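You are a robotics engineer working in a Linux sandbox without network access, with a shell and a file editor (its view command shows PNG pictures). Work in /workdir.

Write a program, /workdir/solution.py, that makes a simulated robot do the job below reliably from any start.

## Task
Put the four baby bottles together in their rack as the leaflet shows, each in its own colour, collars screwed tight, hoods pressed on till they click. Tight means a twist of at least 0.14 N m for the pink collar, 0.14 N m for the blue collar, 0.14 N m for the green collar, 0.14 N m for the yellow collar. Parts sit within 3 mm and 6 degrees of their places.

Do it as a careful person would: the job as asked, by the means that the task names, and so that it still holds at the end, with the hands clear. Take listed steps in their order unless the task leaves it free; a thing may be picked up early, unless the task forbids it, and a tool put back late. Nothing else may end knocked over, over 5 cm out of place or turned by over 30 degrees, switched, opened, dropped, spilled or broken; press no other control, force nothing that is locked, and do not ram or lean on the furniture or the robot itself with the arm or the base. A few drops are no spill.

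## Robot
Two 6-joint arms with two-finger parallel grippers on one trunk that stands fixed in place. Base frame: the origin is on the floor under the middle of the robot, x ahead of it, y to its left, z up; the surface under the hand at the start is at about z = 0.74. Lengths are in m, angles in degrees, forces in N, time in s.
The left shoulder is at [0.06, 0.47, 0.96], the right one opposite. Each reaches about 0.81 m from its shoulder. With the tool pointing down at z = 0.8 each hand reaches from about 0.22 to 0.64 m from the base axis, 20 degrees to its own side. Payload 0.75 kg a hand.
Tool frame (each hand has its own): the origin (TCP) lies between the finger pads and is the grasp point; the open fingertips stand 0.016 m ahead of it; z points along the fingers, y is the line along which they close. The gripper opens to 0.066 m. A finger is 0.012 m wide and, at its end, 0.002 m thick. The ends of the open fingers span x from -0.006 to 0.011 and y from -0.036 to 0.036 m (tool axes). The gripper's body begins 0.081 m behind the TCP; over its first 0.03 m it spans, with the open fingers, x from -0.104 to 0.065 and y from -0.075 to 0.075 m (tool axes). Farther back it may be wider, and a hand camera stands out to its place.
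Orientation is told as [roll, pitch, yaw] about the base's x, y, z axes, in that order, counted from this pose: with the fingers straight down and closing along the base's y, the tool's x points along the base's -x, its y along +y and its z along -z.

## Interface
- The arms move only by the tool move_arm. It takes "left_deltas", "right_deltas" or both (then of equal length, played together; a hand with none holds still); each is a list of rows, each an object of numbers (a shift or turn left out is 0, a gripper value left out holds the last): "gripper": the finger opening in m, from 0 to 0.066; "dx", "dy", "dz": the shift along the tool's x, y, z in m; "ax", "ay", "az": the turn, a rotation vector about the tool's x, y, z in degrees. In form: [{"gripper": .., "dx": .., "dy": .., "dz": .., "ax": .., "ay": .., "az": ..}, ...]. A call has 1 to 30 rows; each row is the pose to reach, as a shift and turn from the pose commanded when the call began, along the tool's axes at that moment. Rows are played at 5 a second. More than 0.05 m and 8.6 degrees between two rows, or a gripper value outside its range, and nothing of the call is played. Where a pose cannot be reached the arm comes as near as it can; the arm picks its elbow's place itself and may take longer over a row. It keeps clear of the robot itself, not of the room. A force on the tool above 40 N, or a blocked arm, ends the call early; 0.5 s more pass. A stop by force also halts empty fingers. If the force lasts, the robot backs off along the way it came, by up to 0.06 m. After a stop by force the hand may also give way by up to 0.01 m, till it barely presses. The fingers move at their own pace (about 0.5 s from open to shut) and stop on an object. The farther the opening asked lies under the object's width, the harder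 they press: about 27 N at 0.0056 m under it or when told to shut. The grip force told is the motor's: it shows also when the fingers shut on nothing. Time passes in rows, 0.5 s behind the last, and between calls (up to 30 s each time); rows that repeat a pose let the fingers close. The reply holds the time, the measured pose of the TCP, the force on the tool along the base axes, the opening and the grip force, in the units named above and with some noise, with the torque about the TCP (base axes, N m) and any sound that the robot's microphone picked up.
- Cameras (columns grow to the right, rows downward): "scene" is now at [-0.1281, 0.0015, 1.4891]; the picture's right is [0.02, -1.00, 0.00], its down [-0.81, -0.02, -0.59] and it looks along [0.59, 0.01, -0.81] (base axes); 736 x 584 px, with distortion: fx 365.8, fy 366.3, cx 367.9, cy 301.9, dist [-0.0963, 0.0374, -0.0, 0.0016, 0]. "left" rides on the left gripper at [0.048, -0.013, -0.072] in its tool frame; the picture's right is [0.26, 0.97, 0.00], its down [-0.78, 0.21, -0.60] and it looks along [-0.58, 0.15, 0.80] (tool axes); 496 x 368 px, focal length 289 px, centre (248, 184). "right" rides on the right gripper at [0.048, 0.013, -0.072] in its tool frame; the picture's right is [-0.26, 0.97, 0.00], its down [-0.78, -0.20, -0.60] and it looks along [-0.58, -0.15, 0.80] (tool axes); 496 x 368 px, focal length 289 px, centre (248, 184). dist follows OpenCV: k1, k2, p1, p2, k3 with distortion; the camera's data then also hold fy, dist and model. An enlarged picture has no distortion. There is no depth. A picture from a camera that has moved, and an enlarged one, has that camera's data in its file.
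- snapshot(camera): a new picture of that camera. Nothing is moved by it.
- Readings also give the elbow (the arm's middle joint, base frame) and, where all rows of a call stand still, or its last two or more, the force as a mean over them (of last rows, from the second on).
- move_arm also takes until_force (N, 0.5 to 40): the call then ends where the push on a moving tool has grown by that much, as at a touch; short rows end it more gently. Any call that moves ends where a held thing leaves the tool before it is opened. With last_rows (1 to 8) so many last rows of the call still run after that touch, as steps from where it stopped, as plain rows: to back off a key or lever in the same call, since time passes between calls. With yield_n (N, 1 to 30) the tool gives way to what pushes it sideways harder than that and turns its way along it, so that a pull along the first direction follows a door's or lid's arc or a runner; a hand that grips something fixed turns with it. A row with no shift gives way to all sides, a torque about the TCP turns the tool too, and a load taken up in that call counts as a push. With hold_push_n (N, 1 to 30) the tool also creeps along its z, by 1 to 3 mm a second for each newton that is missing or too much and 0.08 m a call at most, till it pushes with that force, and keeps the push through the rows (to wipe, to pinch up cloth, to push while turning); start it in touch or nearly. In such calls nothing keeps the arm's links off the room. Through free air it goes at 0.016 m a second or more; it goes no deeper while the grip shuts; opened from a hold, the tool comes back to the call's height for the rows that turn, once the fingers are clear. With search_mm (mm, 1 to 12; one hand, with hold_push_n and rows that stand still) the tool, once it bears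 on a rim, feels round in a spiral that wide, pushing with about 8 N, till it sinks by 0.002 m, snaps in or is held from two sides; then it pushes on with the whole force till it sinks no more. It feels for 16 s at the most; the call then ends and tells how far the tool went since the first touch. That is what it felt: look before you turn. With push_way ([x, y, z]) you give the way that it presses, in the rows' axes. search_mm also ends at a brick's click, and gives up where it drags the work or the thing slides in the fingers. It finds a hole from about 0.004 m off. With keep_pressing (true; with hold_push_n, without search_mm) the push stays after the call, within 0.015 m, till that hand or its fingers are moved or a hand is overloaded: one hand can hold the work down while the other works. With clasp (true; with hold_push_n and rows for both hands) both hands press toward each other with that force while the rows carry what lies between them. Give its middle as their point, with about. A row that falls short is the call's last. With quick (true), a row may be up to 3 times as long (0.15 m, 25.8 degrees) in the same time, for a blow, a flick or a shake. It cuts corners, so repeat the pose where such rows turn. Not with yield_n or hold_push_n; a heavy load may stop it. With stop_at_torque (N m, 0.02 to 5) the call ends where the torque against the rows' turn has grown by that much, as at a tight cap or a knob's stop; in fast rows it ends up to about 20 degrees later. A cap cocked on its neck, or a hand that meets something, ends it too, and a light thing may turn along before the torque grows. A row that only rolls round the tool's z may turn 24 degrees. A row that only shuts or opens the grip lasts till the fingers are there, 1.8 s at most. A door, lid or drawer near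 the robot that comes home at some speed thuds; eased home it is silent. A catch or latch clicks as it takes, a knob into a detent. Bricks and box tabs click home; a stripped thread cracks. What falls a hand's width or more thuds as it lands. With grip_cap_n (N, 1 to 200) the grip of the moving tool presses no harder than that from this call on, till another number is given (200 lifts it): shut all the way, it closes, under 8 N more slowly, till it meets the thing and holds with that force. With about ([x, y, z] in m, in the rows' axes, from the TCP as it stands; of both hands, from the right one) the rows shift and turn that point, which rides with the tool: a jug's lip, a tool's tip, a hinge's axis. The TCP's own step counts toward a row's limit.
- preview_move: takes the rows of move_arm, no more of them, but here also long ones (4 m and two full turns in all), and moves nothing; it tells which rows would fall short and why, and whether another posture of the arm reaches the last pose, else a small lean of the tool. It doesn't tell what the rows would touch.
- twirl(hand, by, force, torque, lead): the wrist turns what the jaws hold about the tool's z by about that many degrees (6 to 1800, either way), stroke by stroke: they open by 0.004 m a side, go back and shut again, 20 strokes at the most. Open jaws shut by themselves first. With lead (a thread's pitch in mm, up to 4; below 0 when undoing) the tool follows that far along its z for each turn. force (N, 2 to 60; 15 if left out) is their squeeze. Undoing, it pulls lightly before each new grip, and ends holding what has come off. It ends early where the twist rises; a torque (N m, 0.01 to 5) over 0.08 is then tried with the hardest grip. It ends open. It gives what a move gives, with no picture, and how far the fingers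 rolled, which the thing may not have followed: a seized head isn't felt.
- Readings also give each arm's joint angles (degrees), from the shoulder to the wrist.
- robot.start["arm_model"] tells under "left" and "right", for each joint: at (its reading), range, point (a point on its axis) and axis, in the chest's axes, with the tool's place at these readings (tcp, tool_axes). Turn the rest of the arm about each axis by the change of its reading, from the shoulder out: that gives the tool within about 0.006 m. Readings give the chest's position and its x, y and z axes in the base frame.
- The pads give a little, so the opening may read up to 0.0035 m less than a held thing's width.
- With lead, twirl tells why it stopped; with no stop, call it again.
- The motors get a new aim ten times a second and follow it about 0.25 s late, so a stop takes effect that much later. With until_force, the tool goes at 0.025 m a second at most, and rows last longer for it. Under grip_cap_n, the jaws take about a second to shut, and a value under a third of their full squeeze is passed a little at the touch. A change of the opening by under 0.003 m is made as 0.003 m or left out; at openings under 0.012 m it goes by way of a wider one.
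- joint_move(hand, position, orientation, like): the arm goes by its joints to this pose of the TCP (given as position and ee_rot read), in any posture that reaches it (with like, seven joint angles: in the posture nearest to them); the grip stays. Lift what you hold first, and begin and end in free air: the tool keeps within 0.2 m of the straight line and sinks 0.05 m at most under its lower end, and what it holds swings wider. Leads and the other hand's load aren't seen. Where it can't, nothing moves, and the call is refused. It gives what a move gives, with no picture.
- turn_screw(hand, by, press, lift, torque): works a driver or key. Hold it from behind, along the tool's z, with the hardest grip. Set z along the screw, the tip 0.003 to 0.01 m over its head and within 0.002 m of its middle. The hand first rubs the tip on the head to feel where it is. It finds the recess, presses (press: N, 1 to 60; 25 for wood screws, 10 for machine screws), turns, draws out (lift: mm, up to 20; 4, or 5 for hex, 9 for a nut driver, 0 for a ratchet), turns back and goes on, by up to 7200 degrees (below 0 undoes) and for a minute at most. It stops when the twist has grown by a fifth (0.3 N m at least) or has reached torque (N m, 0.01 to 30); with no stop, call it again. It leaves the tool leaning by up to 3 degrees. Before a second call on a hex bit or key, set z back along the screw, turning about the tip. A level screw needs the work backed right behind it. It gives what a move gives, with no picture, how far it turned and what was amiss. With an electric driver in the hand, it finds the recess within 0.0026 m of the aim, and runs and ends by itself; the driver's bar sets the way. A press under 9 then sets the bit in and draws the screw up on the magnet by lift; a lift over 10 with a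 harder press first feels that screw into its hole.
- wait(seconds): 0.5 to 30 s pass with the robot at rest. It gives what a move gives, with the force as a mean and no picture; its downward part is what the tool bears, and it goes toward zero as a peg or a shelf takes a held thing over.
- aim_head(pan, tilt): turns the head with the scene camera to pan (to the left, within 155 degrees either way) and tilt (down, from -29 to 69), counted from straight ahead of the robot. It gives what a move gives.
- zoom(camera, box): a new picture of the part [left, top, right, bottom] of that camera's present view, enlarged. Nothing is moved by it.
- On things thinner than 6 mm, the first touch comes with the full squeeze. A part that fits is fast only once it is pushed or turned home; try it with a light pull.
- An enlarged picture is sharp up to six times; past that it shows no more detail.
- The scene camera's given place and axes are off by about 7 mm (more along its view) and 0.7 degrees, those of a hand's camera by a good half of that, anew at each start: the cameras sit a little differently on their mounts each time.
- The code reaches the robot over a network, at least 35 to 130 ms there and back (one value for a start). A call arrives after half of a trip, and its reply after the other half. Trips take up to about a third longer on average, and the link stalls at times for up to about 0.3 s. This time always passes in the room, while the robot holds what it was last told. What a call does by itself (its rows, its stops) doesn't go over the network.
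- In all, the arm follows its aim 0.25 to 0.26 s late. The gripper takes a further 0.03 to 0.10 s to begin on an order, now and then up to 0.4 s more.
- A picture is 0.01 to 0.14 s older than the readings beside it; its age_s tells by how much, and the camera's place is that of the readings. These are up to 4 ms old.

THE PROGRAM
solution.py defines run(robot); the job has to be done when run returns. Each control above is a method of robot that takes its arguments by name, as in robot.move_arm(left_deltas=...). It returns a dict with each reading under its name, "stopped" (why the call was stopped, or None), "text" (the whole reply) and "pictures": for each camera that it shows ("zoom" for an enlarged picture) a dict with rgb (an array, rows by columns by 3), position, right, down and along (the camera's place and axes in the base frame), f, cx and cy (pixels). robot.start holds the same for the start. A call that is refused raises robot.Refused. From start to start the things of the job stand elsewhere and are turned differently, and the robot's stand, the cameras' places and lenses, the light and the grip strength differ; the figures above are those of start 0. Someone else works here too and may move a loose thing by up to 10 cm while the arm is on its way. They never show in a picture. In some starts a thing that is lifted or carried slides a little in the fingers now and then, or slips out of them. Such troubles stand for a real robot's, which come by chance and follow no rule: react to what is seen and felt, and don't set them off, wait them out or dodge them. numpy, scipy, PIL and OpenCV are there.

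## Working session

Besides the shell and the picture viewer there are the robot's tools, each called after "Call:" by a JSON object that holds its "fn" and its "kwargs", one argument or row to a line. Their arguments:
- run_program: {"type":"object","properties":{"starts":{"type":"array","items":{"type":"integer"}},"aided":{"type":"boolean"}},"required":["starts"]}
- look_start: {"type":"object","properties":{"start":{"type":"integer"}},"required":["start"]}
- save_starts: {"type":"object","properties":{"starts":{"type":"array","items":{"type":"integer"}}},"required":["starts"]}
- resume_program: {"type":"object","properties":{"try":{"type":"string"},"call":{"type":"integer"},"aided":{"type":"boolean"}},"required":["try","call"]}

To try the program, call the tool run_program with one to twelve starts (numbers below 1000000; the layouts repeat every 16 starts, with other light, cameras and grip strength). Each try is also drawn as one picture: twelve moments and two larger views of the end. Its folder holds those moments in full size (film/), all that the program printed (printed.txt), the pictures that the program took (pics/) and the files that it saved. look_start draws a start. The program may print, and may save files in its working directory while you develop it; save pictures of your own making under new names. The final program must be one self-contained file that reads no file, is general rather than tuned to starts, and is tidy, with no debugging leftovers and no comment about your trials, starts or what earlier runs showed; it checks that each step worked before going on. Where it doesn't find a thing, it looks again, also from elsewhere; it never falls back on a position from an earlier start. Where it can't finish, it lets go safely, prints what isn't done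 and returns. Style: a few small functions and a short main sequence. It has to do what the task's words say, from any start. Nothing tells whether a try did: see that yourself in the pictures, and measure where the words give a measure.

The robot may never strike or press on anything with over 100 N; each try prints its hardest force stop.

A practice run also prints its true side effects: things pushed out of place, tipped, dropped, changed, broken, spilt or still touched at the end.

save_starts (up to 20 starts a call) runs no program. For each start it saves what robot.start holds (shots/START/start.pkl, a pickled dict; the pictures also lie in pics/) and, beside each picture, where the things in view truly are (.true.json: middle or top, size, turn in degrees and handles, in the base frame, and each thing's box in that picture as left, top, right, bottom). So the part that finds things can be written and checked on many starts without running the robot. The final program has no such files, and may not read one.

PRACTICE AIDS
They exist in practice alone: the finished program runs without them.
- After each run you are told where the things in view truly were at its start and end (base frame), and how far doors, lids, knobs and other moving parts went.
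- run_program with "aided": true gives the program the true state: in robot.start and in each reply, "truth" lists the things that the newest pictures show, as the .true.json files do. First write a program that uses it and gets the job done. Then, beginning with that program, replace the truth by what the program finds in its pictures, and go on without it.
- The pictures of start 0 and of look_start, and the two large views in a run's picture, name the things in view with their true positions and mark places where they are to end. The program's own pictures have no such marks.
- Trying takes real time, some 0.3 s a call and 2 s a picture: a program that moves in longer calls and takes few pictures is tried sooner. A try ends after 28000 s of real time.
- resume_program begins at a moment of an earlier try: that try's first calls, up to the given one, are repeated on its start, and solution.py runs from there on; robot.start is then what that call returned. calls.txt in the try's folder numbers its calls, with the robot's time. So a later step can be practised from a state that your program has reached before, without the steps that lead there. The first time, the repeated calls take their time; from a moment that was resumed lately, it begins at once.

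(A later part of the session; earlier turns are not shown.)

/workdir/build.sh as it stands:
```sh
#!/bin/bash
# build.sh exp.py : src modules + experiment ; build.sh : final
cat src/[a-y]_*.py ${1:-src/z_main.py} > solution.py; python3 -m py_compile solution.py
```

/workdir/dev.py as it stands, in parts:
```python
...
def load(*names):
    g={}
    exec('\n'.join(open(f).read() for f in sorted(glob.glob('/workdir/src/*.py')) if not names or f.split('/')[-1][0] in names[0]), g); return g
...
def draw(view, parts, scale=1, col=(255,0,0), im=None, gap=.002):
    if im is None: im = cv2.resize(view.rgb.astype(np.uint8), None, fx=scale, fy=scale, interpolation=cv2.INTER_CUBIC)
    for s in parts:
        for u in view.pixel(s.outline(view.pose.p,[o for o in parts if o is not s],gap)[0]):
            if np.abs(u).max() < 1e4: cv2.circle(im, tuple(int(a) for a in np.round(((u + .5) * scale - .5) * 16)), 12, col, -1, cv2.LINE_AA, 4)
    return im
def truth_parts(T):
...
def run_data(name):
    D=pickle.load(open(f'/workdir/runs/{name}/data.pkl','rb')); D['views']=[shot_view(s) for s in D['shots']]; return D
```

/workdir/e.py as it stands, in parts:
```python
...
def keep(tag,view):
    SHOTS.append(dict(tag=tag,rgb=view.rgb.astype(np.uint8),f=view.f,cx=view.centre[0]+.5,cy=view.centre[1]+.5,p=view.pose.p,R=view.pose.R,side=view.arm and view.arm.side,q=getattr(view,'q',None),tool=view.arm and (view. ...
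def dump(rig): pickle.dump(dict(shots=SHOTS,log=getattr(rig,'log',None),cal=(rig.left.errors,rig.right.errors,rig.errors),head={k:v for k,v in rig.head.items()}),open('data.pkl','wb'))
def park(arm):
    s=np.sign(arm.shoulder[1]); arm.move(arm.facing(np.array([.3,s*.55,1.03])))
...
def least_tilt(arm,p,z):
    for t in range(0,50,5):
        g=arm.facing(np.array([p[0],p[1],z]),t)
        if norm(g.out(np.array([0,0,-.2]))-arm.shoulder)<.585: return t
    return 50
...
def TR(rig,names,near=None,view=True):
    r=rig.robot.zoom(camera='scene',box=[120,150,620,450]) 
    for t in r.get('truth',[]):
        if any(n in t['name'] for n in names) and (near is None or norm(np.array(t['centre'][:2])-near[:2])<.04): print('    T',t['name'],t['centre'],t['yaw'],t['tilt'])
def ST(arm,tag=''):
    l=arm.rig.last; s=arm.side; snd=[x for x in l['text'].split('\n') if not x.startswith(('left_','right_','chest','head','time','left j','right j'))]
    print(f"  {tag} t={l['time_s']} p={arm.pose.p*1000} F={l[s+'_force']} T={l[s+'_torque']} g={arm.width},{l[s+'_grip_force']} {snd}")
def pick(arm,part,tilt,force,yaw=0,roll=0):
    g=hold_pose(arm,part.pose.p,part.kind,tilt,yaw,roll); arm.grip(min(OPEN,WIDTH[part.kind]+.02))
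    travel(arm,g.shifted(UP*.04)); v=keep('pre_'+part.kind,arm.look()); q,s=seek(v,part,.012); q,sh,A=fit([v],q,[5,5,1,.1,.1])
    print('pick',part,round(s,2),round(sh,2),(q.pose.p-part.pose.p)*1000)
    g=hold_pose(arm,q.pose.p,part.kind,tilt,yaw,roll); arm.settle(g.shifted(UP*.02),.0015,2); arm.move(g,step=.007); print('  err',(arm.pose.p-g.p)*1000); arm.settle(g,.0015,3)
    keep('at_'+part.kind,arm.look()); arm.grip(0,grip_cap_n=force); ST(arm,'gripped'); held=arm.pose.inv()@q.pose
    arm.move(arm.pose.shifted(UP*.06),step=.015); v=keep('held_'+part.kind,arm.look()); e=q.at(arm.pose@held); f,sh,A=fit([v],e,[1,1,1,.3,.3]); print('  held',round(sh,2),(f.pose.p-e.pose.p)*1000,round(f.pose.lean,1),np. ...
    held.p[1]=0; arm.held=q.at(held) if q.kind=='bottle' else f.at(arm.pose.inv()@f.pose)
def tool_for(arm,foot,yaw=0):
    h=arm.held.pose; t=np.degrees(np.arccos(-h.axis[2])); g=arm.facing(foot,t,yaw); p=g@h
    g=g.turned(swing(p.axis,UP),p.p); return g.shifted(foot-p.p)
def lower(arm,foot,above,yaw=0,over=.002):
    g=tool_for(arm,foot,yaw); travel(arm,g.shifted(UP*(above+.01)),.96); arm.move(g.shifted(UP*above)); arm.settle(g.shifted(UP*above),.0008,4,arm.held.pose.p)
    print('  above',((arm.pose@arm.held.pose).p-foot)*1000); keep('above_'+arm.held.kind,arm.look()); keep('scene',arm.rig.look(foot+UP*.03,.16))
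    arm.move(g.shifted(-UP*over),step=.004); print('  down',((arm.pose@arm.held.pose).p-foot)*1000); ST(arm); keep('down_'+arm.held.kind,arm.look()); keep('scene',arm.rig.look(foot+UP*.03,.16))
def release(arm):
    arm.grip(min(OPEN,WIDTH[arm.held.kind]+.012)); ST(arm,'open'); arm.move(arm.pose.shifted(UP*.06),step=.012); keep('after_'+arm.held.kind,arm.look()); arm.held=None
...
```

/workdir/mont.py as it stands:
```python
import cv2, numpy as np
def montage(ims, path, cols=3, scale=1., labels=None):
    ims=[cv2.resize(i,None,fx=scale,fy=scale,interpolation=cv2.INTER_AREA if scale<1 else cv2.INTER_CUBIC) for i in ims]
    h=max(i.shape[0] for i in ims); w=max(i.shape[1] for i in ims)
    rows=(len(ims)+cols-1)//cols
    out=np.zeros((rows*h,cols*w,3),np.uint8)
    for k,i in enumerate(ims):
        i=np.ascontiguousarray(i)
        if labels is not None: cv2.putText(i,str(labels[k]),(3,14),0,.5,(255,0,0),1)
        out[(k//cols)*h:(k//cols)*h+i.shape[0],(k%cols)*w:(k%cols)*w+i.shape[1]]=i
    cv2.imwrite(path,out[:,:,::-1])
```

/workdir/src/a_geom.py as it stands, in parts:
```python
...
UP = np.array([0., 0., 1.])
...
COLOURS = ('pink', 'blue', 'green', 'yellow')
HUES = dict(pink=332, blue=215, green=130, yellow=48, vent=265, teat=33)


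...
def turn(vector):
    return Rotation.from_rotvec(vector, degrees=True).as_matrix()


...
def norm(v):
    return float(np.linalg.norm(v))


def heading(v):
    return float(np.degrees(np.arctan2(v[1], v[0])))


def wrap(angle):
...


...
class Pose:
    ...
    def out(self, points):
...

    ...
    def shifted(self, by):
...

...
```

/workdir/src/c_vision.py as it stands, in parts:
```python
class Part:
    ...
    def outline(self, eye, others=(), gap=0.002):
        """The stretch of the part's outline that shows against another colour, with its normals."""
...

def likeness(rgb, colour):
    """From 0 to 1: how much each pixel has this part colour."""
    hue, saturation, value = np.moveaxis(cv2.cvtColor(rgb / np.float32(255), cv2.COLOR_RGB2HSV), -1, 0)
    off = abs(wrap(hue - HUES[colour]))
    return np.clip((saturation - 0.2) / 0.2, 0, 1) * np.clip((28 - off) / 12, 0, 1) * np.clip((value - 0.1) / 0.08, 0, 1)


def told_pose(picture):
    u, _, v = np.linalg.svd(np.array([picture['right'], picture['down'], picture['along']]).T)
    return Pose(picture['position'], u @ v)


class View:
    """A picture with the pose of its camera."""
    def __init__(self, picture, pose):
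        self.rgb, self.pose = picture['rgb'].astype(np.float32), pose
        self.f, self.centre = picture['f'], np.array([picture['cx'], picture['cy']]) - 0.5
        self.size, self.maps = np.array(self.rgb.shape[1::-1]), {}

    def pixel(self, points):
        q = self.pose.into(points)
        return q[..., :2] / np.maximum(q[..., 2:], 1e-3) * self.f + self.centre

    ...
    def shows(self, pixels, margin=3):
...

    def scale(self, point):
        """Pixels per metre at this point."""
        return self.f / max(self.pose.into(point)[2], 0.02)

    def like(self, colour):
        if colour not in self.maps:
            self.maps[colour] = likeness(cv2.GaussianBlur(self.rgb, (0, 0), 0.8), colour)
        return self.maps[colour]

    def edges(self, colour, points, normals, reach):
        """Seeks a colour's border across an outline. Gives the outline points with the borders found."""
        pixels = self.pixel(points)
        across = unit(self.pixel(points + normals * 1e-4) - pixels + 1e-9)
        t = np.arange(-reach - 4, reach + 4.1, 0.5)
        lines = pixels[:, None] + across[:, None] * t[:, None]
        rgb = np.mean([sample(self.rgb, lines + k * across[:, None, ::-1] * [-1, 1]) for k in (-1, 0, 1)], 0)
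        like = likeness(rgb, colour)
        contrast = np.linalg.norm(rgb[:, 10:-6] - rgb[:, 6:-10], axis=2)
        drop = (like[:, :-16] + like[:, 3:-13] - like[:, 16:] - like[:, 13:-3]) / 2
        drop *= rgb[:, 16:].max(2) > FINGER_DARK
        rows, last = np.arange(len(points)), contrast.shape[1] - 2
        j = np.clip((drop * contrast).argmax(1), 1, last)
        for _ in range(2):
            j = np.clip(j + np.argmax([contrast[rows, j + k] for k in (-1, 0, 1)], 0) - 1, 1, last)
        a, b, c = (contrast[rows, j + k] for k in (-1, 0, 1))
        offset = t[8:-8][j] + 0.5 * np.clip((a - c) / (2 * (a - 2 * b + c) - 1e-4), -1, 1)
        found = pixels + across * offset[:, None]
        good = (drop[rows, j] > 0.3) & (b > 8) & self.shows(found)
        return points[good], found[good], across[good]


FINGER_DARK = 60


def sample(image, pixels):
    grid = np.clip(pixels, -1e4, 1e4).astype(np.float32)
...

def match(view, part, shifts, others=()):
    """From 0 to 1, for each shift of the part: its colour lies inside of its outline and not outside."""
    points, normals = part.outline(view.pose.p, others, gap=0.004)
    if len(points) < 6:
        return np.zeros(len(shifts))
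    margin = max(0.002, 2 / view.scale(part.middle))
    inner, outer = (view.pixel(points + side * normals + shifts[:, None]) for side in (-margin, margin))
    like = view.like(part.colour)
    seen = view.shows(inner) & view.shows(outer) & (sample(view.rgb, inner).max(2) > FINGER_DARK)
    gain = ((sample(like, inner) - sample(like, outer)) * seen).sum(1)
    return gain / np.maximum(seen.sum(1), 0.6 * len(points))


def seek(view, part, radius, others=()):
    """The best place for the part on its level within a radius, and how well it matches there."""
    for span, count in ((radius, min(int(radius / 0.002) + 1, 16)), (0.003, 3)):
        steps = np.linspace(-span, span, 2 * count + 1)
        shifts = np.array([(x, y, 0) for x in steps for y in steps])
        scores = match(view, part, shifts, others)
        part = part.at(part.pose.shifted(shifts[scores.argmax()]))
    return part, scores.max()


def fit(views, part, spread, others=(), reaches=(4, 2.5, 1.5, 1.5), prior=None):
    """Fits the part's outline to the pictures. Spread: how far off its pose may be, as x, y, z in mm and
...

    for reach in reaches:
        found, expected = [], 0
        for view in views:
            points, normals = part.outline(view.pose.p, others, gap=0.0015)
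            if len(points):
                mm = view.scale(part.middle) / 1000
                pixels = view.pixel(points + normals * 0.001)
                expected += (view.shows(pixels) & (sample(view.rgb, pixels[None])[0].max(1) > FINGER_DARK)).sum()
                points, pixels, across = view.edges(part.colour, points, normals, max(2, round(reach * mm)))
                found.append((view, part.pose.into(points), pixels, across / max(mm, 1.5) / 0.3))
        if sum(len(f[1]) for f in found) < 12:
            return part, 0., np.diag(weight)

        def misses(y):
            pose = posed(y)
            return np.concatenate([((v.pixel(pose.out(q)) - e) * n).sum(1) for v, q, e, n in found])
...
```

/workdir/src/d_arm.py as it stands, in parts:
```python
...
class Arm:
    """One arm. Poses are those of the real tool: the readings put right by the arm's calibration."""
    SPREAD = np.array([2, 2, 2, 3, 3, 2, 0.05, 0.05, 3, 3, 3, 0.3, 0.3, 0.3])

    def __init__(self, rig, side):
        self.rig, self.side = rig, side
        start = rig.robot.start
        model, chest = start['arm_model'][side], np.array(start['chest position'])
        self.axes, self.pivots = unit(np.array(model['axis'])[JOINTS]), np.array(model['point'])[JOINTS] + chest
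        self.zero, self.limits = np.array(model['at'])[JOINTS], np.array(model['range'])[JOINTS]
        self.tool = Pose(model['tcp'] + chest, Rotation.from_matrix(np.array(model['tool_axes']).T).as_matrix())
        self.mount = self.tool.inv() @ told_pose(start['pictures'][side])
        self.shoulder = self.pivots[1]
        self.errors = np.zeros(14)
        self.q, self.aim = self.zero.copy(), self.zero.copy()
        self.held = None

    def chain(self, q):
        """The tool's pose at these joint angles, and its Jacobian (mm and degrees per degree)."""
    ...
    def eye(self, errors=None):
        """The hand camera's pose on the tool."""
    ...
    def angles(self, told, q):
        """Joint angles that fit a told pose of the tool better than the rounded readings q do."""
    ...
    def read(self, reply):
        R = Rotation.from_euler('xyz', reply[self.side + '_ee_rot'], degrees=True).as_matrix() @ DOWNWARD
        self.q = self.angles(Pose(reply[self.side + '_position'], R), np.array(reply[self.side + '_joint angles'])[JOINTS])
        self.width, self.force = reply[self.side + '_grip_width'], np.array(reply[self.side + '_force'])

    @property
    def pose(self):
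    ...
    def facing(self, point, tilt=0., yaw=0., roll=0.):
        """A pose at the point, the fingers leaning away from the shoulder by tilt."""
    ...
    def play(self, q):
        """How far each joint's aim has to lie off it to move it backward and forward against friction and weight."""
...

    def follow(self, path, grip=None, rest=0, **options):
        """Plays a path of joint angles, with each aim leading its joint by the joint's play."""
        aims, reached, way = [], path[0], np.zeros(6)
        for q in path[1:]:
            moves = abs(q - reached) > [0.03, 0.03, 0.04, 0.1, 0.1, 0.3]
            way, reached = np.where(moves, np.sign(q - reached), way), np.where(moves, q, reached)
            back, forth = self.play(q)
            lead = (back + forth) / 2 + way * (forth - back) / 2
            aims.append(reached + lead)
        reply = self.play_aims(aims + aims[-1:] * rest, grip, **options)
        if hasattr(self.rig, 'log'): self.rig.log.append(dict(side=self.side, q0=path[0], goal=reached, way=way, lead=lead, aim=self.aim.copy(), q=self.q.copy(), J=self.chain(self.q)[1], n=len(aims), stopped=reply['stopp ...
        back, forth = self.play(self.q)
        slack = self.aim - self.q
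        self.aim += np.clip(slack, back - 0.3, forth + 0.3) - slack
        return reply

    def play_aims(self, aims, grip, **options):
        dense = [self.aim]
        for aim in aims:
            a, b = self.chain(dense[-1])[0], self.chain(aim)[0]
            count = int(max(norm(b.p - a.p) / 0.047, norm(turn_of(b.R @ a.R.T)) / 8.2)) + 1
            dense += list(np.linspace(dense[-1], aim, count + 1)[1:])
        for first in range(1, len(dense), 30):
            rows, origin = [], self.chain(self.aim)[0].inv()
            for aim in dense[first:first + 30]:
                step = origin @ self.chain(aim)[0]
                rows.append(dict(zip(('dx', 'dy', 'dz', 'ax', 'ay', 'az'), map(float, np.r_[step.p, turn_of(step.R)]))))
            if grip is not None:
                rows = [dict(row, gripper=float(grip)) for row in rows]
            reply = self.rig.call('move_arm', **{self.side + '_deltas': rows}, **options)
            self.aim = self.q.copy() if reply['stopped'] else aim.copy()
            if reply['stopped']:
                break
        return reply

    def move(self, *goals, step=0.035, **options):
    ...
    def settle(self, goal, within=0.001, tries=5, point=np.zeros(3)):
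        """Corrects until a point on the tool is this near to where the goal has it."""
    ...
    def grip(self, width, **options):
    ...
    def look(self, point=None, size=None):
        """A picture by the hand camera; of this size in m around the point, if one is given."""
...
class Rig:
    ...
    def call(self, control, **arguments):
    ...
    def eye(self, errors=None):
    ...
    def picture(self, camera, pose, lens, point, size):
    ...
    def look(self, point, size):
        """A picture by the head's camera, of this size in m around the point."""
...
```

```bash
cd /workdir; python3 - <<'E'
s=open('src/d_arm.py').read()
a=s.index("    def follow("); b=s.index("    def play_aims(")
s=s[:a]+'''    def follow(self, path, push=0., grip=None, rest=0, **options):
        """Plays a path of joint angles. Each aim leads its joint by the joint's play and by what it takes
        to push downward with this force."""
        aims, reached, way = [], path[0] + self.strain, np.zeros(6)
        loaded = self.strain.any() or push
        for q in path[1:]:
            self.strain = -push * np.degrees(self.chain(q)[1][2]) / 1000 / self.STIFFNESS
            moves = abs(q + self.strain - reached) > [0.03, 0.03, 0.04, 0.1, 0.1, 0.3]
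            way, reached = np.where(moves, np.sign(q + self.strain - reached), way), np.where(moves, q + self.strain, reached)
            back, forth = self.play(q)
            lead = (back + forth) / 2 + way * (forth - back) / 2
            aims.append(reached + lead)
        reply = self.play_aims(aims + aims[-1:] * rest, grip, **options)
        if hasattr(self.rig, 'log'): self.rig.log.append(dict(side=self.side, q0=path[0], goal=reached, way=way, lead=lead, aim=self.aim.copy(), q=self.q.copy(), J=self.chain(self.q)[1], n=len(aims), stopped=reply['stopped'], loaded=loaded))
        if reply['stopped']:
            self.strain = np.zeros(6)
        elif not loaded:
            slack = self.aim - self.q
            self.aim += np.where(way, 0.5 * (lead - slack), np.clip(slack, back - 0.1, forth + 0.1) - slack)
        return reply

'''+s[b:]
s=s.replace("0.3, 0.3, 0.3])\n","0.3, 0.3, 0.3])\n    STIFFNESS = np.array([4, 4, 4, 2, 2, 2])\n")
s=s.replace("self.q, self.aim = self.zero.copy(), self.zero.copy()","self.q, self.aim, self.strain = self.zero.copy(), self.zero.copy(), np.zeros(6)")
s=s.replace("        self.width, self.force = reply[self.side + '_grip_width'], np.array(reply[self.side + '_force'])","        self.width, self.force = reply[self.side + '_grip_width'], np.array(reply[self.side + '_force'])\n        self.twist = R[:, 2] @ reply[self.side + '_torque']")
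open('src/d_arm.py','w').write(s)
E
cat > exp.py <<'E'
def body(rig):
    robot=rig.robot; L,R=rig.arms
    foot,hp,hR,L.aim,R.aim=pickle.load(open('/workdir/runs/009_start0/state.pkl','rb')); R.held=Part('collar','blue',Pose(hp,hR))
    def T():
        r=rig.robot.zoom(camera='scene',box=[300,200,420,320]); d={t['name']:t for t in r['truth']}
        b,c,k=d.get('blue feeding bottle'),d.get('blue collar'),d.get('bottle rack')
        print('  rel',b and c and wrap(c['yaw']-b['yaw']),'b',b and (b['yaw'],b['tilt']),'c',c and (c['foot_top_z'][0],c['yaw']),'rack',k and (k['centre'][:2],k['yaw']))
    def S(tag): print(f'{tag} p={((R.pose@R.held.pose).p-foot)*1000} F={R.force} tw={R.twist:.2f} g={R.width} {rig.last["stopped"] or ""}',end=''); T()
    z=[(R.pose@R.held.pose).p[2]]
    def at(a,dz=0): return tool_for(R,np.r_[foot[:2],z[0]+dz],a)
    def stroke(a,b,push):
        n=int(abs(a-b)/7)+1
        R.move(*[at(a+(b-a)*k/n,-.004*(a-b)/360*k/n*(z[0]>.8365)) for k in range(1,n+1)],push=push); S(f'{a}>{b} {push}N'); z[0]=(R.pose@R.held.pose).p[2]
    def back(a,b,push):
        R.move(at(a)); R.grip(.064); n=int(abs(a-b)/7)+1; R.move(*[at(a+(b-a)*k/n) for k in range(1,n+1)]); R.settle(at(b),.001,3); R.grip(0,grip_cap_n=200); S('regrip'); R.move(at(b),at(b),push=push); S('push')
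    R.move(at(30)); stroke(30,-70,8)
    for i in range(3): back(-70,70,8); stroke(70,0,8); stroke(0,-70,8)
    back(-70,70,8); stroke(70,20,8)
    for k,p in enumerate((8,12,16,22)): stroke(20-k*20,-k*20,p)
    R.move(at(-60)); R.grip(.064); R.move(R.pose.shifted(UP*.07)); T(); keep('done',R.look()); park(R)
    pickle.dump((foot,L.aim,R.aim),open('state.pkl','wb'))
    h=Part('hood','blue',Pose([.472,.323,.744])); tl=least_tilt(L,foot,.9); pick(L,h,5,8); lower(L,foot+UP*(z[0]-foot[2]+.0135),.045,over=0); TR(rig,['blue']); L.move(L.pose,L.pose,push=5); ST(L); release(L); TR(rig,['blue'])
    top=foot*[1,1,0]+UP*(z[0]+.0135+.05); g=L.facing(top,5); g=g.shifted(top-g.out(np.array([.0025,0,.016])))
    L.grip(.016); L.move(g.shifted(UP*.015)); L.settle(g.shifted(UP*.015),.001,3); L.move(g,step=.004); ST(L)
    for p in (5,10,15,20,25,30,35):
        L.move(g,g,push=p); ST(L,f'{p}'); TR(rig,['blue hood'])
        if L.force[2]>33: break
    L.move(g.shifted(UP*.05)); keep('hood',L.look()); keep('scene',rig.look(foot+UP*.08,.2)); TR(rig,['blue'])
E
cat exp_common.py exp.py > e.py; ./build.sh e.py
```

```text
(no output)
```

Call:
{"fn": "resume_program", "kwargs": {
  "try": "009_start0",
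  "call": 127,
  "aided": true
}}

```text
start 0: the program ran to its end; ended at 284 s after 114 calls; force stops 0; side effects: none; picture: runs/015_start0/film.png
truly, at the start (base frame, m): bottle rack middle [0.469, 0.14, 0.754], turned -74.0 degrees; pink feeding bottle middle [0.567, 0.327, 0.793], turned -119.0 degrees; vent tube middle [0.495, -0.335, 0.768], turned 104.0 degrees; teat middle [0.351, -0.168, 0.765], turned -90.0 degrees; blue feeding bottle middle [0.477, 0.453, 0.793], turned -73.0 degrees; vent tube middle [0.567, -0.084, 0.782], turned -90.0 degrees; teat middle [0.423, -0.085, 0.765], turned -90.0 degrees; green feeding bottle middle [0.565, 0.497, 0.793], turned -69.0 degrees; vent tube middle [0.619, -0.17, 0.768], turned -5.0 degrees; teat middle [0.424, -0.251, 0.765], turned -90.0 degrees; yellow feeding bottle middle [0.566, 0.412, 0.793], turned -44.0 degrees; vent tube middle [0.495, -0.167, 0.782], turned -90.0 degrees; teat middle [0.579, -0.336, 0.761], turned -127.0 degrees; pink collar middle [0.35, -0.267, 0.753], turned -36.0 degrees; pink hood middle [0.354, 0.495, 0.769], turned -179.0 degrees; blue collar middle [0.495, -0.084, 0.753], turned -90.0 degrees
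truly, at the end (base frame, m): bottle rack middle [0.358, 0.07, 0.754], turned -100.0 degrees; pink feeding bottle middle [0.567, 0.327, 0.793], turned -119.0 degrees; teat middle [0.351, -0.168, 0.765], turned -90.0 degrees; blue feeding bottle middle [0.395, 0.017, 0.798], turned 111.0 degrees; vent tube middle [0.567, -0.084, 0.782], turned -90.0 degrees; green feeding bottle middle [0.565, 0.497, 0.793], turned -69.0 degrees; vent tube middle [0.619, -0.17, 0.768], turned -5.0 degrees; teat middle [0.424, -0.251, 0.765], turned -90.0 degrees; yellow feeding bottle middle [0.566, 0.412, 0.793], turned -44.0 degrees; vent tube middle [0.495, -0.167, 0.782], turned -90.0 degrees; teat middle [0.579, -0.336, 0.761], turned -127.0 degrees; pink collar middle [0.35, -0.267, 0.753], turned -36.0 degrees; pink hood middle [0.354, 0.495, 0.769], turned -179.0 degrees; blue collar middle [0.395, 0.017, 0.845], turned 20.0 degrees; blue hood middle [0.395, 0.017, 0.874], turned -129.0 degrees; green collar middle [0.351, -0.085, 0.753], turned -90.0 degrees
 (0.837, -139.0) rack ([0.358, 0.069], -101.0)
0>-70 8N p=[ 1.51 -1.56 77.05] F=[-3.3 -8.3  6.3] tw=-0.00 g=0.0503   rel -74.0 b (-135.0, 0) c (0.836, 151.0) rack ([0.358, 0.069], -101.0)
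regrip p=[-1.09 -0.97 77.36] F=[-1.6 -2.2  0.7] tw=-0.00 g=0.0512   rel -73.0 b (-136.0, 1) c (0.838, 151.0) rack ([0.358, 0.069], -101.0)
push p=[-0.37 -1.63 74.11] F=[ 5.8  7.5 11. ] tw=0.01 g=0.0505   rel -73.0 b (-137.0, 0) c (0.836, 150.0) rack ([0.357, 0.069], -101.0)
70>20 8N p=[-0.83 -2.46 74.45] F=[8.  9.  2.3] tw=-0.06 g=0.0505   rel -79.0 b (-180.0, 1) c (0.836, 101.0) rack ([0.357, 0.069], -101.0)
20>0 8N p=[-0.86 -1.85 73.95] F=[6.1 8.6 4.4] tw=-0.07 g=0.0505   rel -79.0 b (160.0, 0) c (0.836, 81.0) rack ([0.357, 0.069], -101.0)
0>-20 12N p=[ 0.61 -1.18 73.59] F=[-2.5 -4.  12.4] tw=-0.19 g=0.0505   rel -83.0 b (145.0, 0) c (0.836, 62.0) rack ([0.357, 0.069], -101.0)
-20>-40 16N p=[ 0.63 -0.83 73.53] F=[-3.8 -6.  16.8] tw=-0.19 g=0.0505   rel -89.0 b (130.0, 0) c (0.836, 41.0) rack ([0.357, 0.069], -101.0)
-40>-60 22N p=[-0.24 -1.41 70.67] F=[-3.7 -6.1 19.5] tw=-0.23 g=0.05   rel -92.0 b (114.0, 0) c (0.836, 22.0) rack ([0.357, 0.069], -101.0)
  rel -92.0 b (113.0, 0) c (0.836, 21.0) rack ([0.358, 0.07], -100.0)
pick blue hood 0.47 0.46 [ 3.41 -0.43 -0.5 ]
  err [ 0.17  0.07 -0.86]
  gripped t=254.8 p=[475.93 322.04 777.22] F=[2.0, 0.0, 2.1] T=[-0.02, 0.09, -0.02] g=0.05,5.4 []
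  held 0.43 [ 0.34 -1.45 -0.29] 0.2 [0.26 0.13 0.21 0.27 0.29]
  above [-0.06  1.24 44.98]
  down [ 3.44 -2.75  9.67]
   t=268.0 p=[397.39  12.42 878.87] F=[1.3, -1.4, 11.6] T=[0.16, 0.08, -0.04] g=0.0505,6.7 []
    T blue feeding bottle [0.395, 0.017, 0.798] 112.0 1
    T blue collar [0.395, 0.017, 0.845] 20.0 1
    T blue hood [0.396, 0.016, 0.875] -127.0 1
   t=269.4 p=[396.93  13.77 873.56] F=[-0.6, 2.5, 9.3] T=[-0.11, -0.08, -0.02] g=0.0503,5.6 []
  open t=270.9 p=[397.22  14.18 873.34] F=[-2.7, 3.2, -0.8] T=[-0.12, -0.07, -0.02] g=0.0622,0.2 []
    T blue feeding bottle [0.395, 0.017, 0.798] 112.0 0
    T blue collar [0.395, 0.017, 0.845] 20.0 0
    T blue hood [0.395, 0.017, 0.875] -129.0 0
   t=281.3 p=[397.21  10.39 917.39] F=[3.6, -3.3, 25.8] T=[0.33, 0.23, 0.07] g=0.0175,0.4 ['heard: snap']
  5 t=282.3 p=[396.9   10.89 917.09] F=[5.0, -2.4, 38.3] T=[0.3, 0.17, 0.02] g=0.0175,0.7 []
    T blue hood [0.396, 0.015, 0.874] -129.0 1
    T blue feeding bottle [0.395, 0.017, 0.798] 111.0 0
    T blue collar [0.395, 0.017, 0.845] 20.0 0
    T blue hood [0.395, 0.017, 0.874] -129.0 0
```

```bash
cd /workdir; head -32 runs/015_start0/printed.txt | tr -s ' ' | cut -c1-200
```

```text
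30>-70 8N p=[ 1. -1.77 89.53] F=[-4.9 -6.4 10.4] tw=-0.07 g=0.0505 rel -19.0 b (-129.0, 0) c (0.841, -148.0) rack ([0.358, 0.069], -101.0)
regrip p=[-1.52 -2.57 82.4 ] F=[-3.5 -4.8 2.1] tw=0.02 g=0.0517 rel -20.0 b (-129.0, 1) c (0.841, -149.0) rack ([0.358, 0.069], -101.0)
push p=[-1.2 -2.36 82.2 ] F=[-5.6 -7.2 3.9] tw=0.01 g=0.0517 rel -19.0 b (-130.0, 1) c (0.841, -149.0) rack ([0.358, 0.069], -101.0)
70>0 8N p=[-3.39 -2.18 82.11] F=[4.7 8.6 2.8] tw=-0.03 g=0.0517 rel -88.0 b (-131.0, 2) c (0.839, 141.0) rack ([0.358, 0.069], -101.0)
0>-70 8N p=[ 0.18 0.35 80.69] F=[-1.7 -1.9 6.6] tw=-0.01 g=0.0515 rel -156.0 b (-133.0, 1) c (0.839, 71.0) rack ([0.358, 0.069], -101.0)
regrip p=[-0.77 0.01 80.78] F=[2.8 3.2 0.4] tw=-0.02 g=0.0515 rel -156.0 b (-133.0, 0) c (0.839, 71.0) rack ([0.358, 0.069], -101.0)
push p=[-0.85 -0.37 80.18] F=[ 5.6 9. 17.1] tw=-0.00 g=0.0515 rel -156.0 b (-133.0, 0) c (0.839, 71.0) rack ([0.358, 0.069], -101.0)
70>0 8N p=[-1.18 -1.67 79.86] F=[2.2 0.8 2.9] tw=-0.03 g=0.0515 rel 135.0 b (-134.0, 1) c (0.838, 1.0) rack ([0.358, 0.069], -101.0)
0>-70 8N p=[ 0.88 -0.74 78.8 ] F=[-0.9 -3.6 7. ] tw=-0.05 g=0.0515 rel 66.0 b (-135.0, 0) c (0.838, -69.0) rack ([0.358, 0.069], -101.0)
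regrip p=[ 0.65 2.05 81.09] F=[-2. -1.8 -0.1] tw=-0.01 g=0.0503 rel 67.0 b (-135.0, 1) c (0.839, -68.0) rack ([0.358, 0.069], -101.0)
push p=[ 0.39 -0.35 78.87] F=[ 0.1 1.3 11.3] tw=-0.06 g=0.0503 rel 66.0 b (-135.0, 1) c (0.838, -69.0) rack ([0.358, 0.069], -101.0)
70>0 8N p=[-0.3 -1.2 78.24] F=[ 7.6 10.3 4.6] tw=-0.02 g=0.0503 rel -4.0 b (-135.0, 1) c (0.837, -139.0) rack ([0.358, 0.069], -101.0)
0>-70 8N p=[ 1.51 -1.56 77.05] F=[-3.3 -8.3 6.3] tw=-0.00 g=0.0503 rel -74.0 b (-135.0, 0) c (0.836, 151.0) rack ([0.358, 0.069], -101.0)
regrip p=[-1.09 -0.97 77.36] F=[-1.6 -2.2 0.7] tw=-0.00 g=0.0512 rel -73.0 b (-136.0, 1) c (0.838, 151.0) rack ([0.358, 0.069], -101.0)
push p=[-0.37 -1.63 74.11] F=[ 5.8 7.5 11. ] tw=0.01 g=0.0505 rel -73.0 b (-137.0, 0) c (0.836, 150.0) rack ([0.357, 0.069], -101.0)
70>20 8N p=[-0.83 -2.46 74.45] F=[8. 9. 2.3] tw=-0.06 g=0.0505 rel -79.0 b (-180.0, 1) c (0.836, 101.0) rack ([0.357, 0.069], -101.0)
20>0 8N p=[-0.86 -1.85 73.95] F=[6.1 8.6 4.4] tw=-0.07 g=0.0505 rel -79.0 b (160.0, 0) c (0.836, 81.0) rack ([0.357, 0.069], -101.0)
0>-20 12N p=[ 0.61 -1.18 73.59] F=[-2.5 -4. 12.4] tw=-0.19 g=0.0505 rel -83.0 b (145.0, 0) c (0.836, 62.0) rack ([0.357, 0.069], -101.0)
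-20>-40 16N p=[ 0.63 -0.83 73.53] F=[-3.8 -6. 16.8] tw=-0.19 g=0.0505 rel -89.0 b (130.0, 0) c (0.836, 41.0) rack ([0.357, 0.069], -101.0)
-40>-60 22N p=[-0.24 -1.41 70.67] F=[-3.7 -6.1 19.5] tw=-0.23 g=0.05 rel -92.0 b (114.0, 0) c (0.836, 22.0) rack ([0.357, 0.069], -101.0)
 rel -92.0 b (113.0, 0) c (0.836, 21.0) rack ([0.358, 0.07], -100.0)
pick blue hood 0.47 0.46 [ 3.41 -0.43 -0.5 ]
 err [ 0.17 0.07 -0.86]
 gripped t=254.8 p=[475.93 322.04 777.22] F=[2.0, 0.0, 2.1] T=[-0.02, 0.09, -0.02] g=0.05,5.4 []
 held 0.43 [ 0.34 -1.45 -0.29] 0.2 [0.26 0.13 0.21 0.27 0.29]
 above [-0.06 1.24 44.98]
 down [ 3.44 -2.75 9.67]
 t=268.0 p=[397.39 12.42 878.87] F=[1.3, -1.4, 11.6] T=[0.16, 0.08, -0.04] g=0.0505,6.7 []
 T blue feeding bottle [0.395, 0.017, 0.798] 112.0 1
 T blue collar [0.395, 0.017, 0.845] 20.0 1
 T blue hood [0.396, 0.016, 0.875] -127.0 1
 t=269.4 p=[396.93 13.77 873.56] F=[-0.6, 2.5, 9.3] T=[-0.11, -0.08, -0.02] g=0.0503,5.6 []
```

```bash
cd /workdir
cat > t7.py <<'E'
from dev import *
D=run_data('015_start0'); V={v.tag:v for v in D['views']}; D7=run_data('007_start0')
h=Part('hood','blue',Pose([.472+.002,.323,.744])); ims=[]
def crop(v,parts,size=.085,n=480):
    c=v.pixel(parts[0].middle); r=size/2*v.scale(parts[0].middle); k=n/2/r
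    im=draw(v,parts,k,gap=.004); M=np.float32([[1,0,n/2-(c[0]+.5)*k],[0,1,n/2-(c[1]+.5)*k]]); return cv2.warpAffine(im,M,(n,n))
for t in ('pre_hood','at_hood'): ims.append(crop(V[t],[h]))
hp=Part('hood','pink',Pose([.354,.493,.744]))
for v in D7['views']:
    if v.tag=='hood': ims.append(crop(v,[fit([v],seek(v,hp,.006)[0],[5,5,1,.1,.1])[0]]))
top=Part('hood','blue',Pose([.395,.015,.849])); col=Part('collar','blue',Pose([.395,.015,.8355]))
ims.append(crop(V['hood'],[top])); ims.append(crop(V['scene'],[top.at(top.pose.shifted([0,0,0]))]))
montage(ims,'v/a.png',3)
E
python3 t7.py
```

```text
(no output)
```

View /workdir/v/a.png

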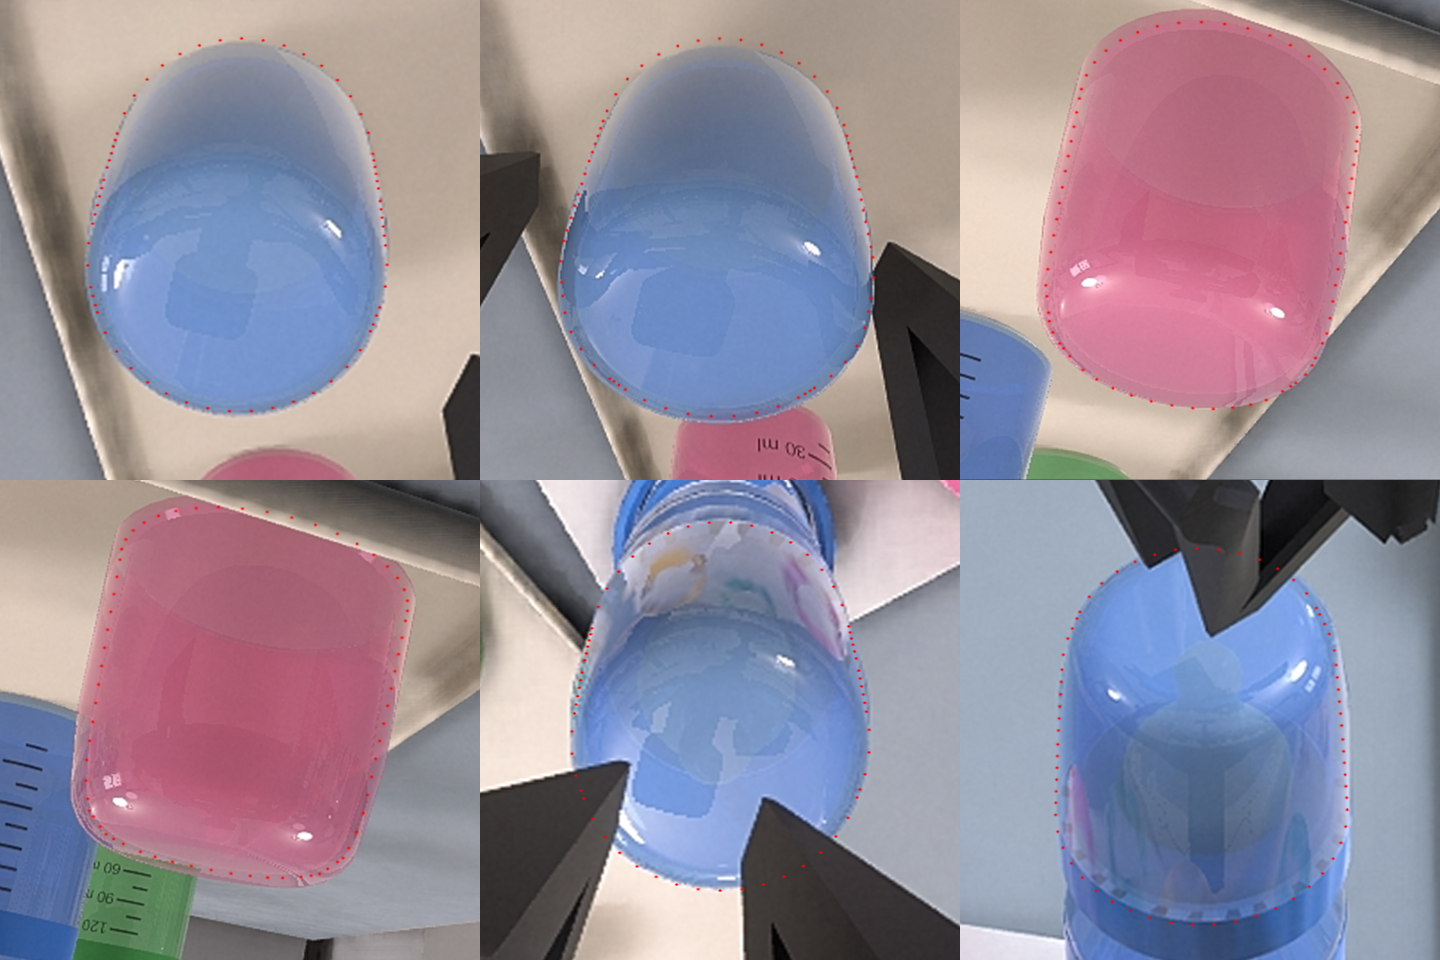

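```bash
cd /workdir; cat > t7.py <<'E'
from dev import *
B=np.array([[1,-1,0],[1,1,-2]])/np.sqrt([[2],[6]])
def chroma(rgb): return np.log(rgb+12.)@B.T
out={}
for n in (1,4,5,6,8,9,10,11):
    D=pickle.load(open(f'runs/006_start{n}/data.pkl','rb')); parts=truth_parts(D[0][1]); row={}
    for pic,_ in D[1:]:
        v=View(pic,told_pose(pic))
        for p in parts:
            if not v.shows(v.pixel(p.middle),40): continue
            q,s=seek(v,p,.02)
            if s<.5: continue
            pts,nn=q.outline(v.pose.p); c=sample(v.rgb,v.pixel(pts-nn*.002)[None])[0]
            row.setdefault((p.colour,p.kind),[]).append(np.median(chroma(c),0))
    v=View(D[2][0],told_pose(D[2][0])); rk=np.mean([p.pose.p for p in parts if p.kind=='ring'],0)
    row[('z','table')]=[chroma(sample(v.rgb,v.pixel(rk+np.array([[-.13,0,-.01]]))[None])[0,0])]; row[('z','rack')]=[chroma(sample(v.rgb,v.pixel(rk[None])[None])[0,0])]
    for k in row: out.setdefault(k,{})[n]=np.median(row[k],0)
for k in sorted(out): print(f'{k[0]:6s} {k[1]:6s}',' '.join(f'{heading(out[k][n]):4.0f}/{norm(out[k][n]):.2f}' if n in out[k] else '         ' for n in (1,4,5,6,8,9,10,11)))
E
python3 t7.py
```

```text
blue   bottle -119/0.31 -117/0.34           -120/0.30 -115/0.35 -114/0.39                    
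blue   collar -115/0.43 -119/0.61 -110/0.33 -121/0.48 -117/0.54 -118/0.64 -114/0.29 -116/0.33
blue   ring   -117/0.49 -120/0.59 -116/0.46 -122/0.49 -117/0.53 -119/0.64 -119/0.42          
green  bottle                                                    167/0.24                    
green  ring    153/0.38  161/0.40  149/0.32  150/0.39  155/0.38  161/0.43            145/0.35
pink   bottle   12/0.26   -1/0.24             16/0.27   11/0.29    2/0.27                    
pink   collar    6/0.37   -3/0.35   11/0.35              2/0.35   -1/0.32             12/0.39
pink   hood                                             12/0.28    5/0.26                    
pink   ring      4/0.37   -3/0.37    6/0.36    6/0.35    3/0.39   -2/0.40   10/0.31          
teat   teat     67/0.41   69/0.38   67/0.43   71/0.44   68/0.41   69/0.38   67/0.42   70/0.44
vent   vent    -66/0.36  -69/0.42  -63/0.34  -64/0.36  -67/0.38  -70/0.40                    
yellow bottle   80/0.41   83/0.40   77/0.36   83/0.51   82/0.48   82/0.47   80/0.44          
yellow ring     80/0.72   83/0.80   79/0.65   84/0.85   81/0.79   82/0.81   79/0.54          
z      rack     31/0.03  -93/0.02   25/0.05   90/0.04   81/0.77  -85/0.03   69/0.17   43/0.10
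z      table  -117/0.07 -119/0.12 -108/0.06 -146/0.06 -124/0.09 -119/0.12   55/0.03 -157/0.04
```

```bash
cd /workdir; python3 - <<'E'
s=open('src/a_geom.py').read()
s=s.replace("HUES = dict(pink=332, blue=215, green=130, yellow=48, vent=265, teat=33)\n","")
open('src/a_geom.py','w').write(s)
s=open('src/c_vision.py').read()
a=s.index("def likeness("); b=s.index("def told_pose(")
s=s[:a]+'''HUES = dict(pink=5, blue=-118, green=155, yellow=81, vent=-67, teat=68)
TINT_AXES = np.array([[1, 1], [-1, 1], [0, -2]]) / np.sqrt([2, 6])


def tint(rgb):
    """A colour without its brightness, as a point in a plane with grey at the origin."""
    return np.log(rgb + np.float32(12)) @ TINT_AXES.astype(np.float32)


def likeness(rgb, colour):
    """How much each pixel has this part colour: 1 for the colour, 0 for grey, less for other colours."""
    along, across = np.moveaxis(tint(rgb) @ turn(UP * HUES[colour])[:2, :2].astype(np.float32), -1, 0)
    like = np.minimum(along / 0.3, 1) - 1.5 * abs(across) / np.maximum(np.hypot(along, across), 0.3)
    return np.maximum(like, -0.3) * np.clip(rgb.max(-1) / 20 - 1.5, 0, 1)


def is_gripper(rgb):
    return (rgb.max(-1) < 70) & (np.linalg.norm(tint(rgb), axis=-1) < 0.18)


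'''+s[b:]
s=s.replace("        drop *= rgb[:, 16:].max(2) > FINGER_DARK\n","        drop *= ~is_gripper(rgb[:, 16:]) & ~is_gripper(rgb[:, :-16])\n")
s=s.replace("good = (drop[rows, j] > 0.3) & (b > 8)","good = (drop[rows, j] > 0.2) & (b > 8)")
s=s.replace("FINGER_DARK = 60\n\n\n","")
s=s.replace("(view.shows(pixels) & (sample(view.rgb, pixels[None])[0].max(1) > FINGER_DARK)).sum()","view.sees(pixels[None]).sum()")
s=s.replace("        self.size, self.maps = np.array(self.rgb.shape[1::-1]), {}\n","        self.size, self.maps = np.array(self.rgb.shape[1::-1]), {}\n        self.smooth = cv2.GaussianBlur(self.rgb, (0, 0), 0.8)\n        self.clear = np.pad(~is_gripper(self.smooth)[2:-2, 2:-2], 2).astype(np.float32)\n")
s=s.replace("likeness(cv2.GaussianBlur(self.rgb, (0, 0), 0.8), colour)","likeness(self.smooth, colour)")
s=s.replace("    def scale(self, point):","    def sees(self, pixels):\n        \"\"\"Which pixels are in the picture and not on a gripper.\"\"\"\n        return sample(self.clear, pixels) > 0.5\n\n    def scale(self, point):")
a=s.index("    like = view.like(part.colour)\n"); b=s.index("def seek(")
s=s[:a]+'''    seen = view.sees(inner) & view.sees(outer)
    inner, outer = sample(view.like(part.colour), inner), sample(view.like(part.colour), outer)
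    gain = np.clip((inner - outer) / 0.4, -0.5, 1) * np.clip(inner / 0.4 + 0.3, 0, 1)
    return (gain * seen).sum(1) / np.maximum(seen.sum(1), 0.7 * len(points))


'''+s[b:]
open('src/c_vision.py','w').write(s)
E
cat > exp.py <<'E'
def run(robot):
    rig=Rig(robot)
    for a in rig.arms: park(a)
    rig.call('aim_head',pan=0,tilt=48); r=robot.snapshot(camera='scene'); rig.head=r['pictures']['scene']; out=[(rig.head,r['truth'])]
    for y in (.35,0,-.35): out.append((rig.picture('scene',rig.eye(),rig.head,np.array([.5,y,.77]),.46),None))
    pickle.dump(out,open('data.pkl','wb'))
E
cat exp_common.py exp.py > e.py; ./build.sh e.py
```

```text
(no output)
```

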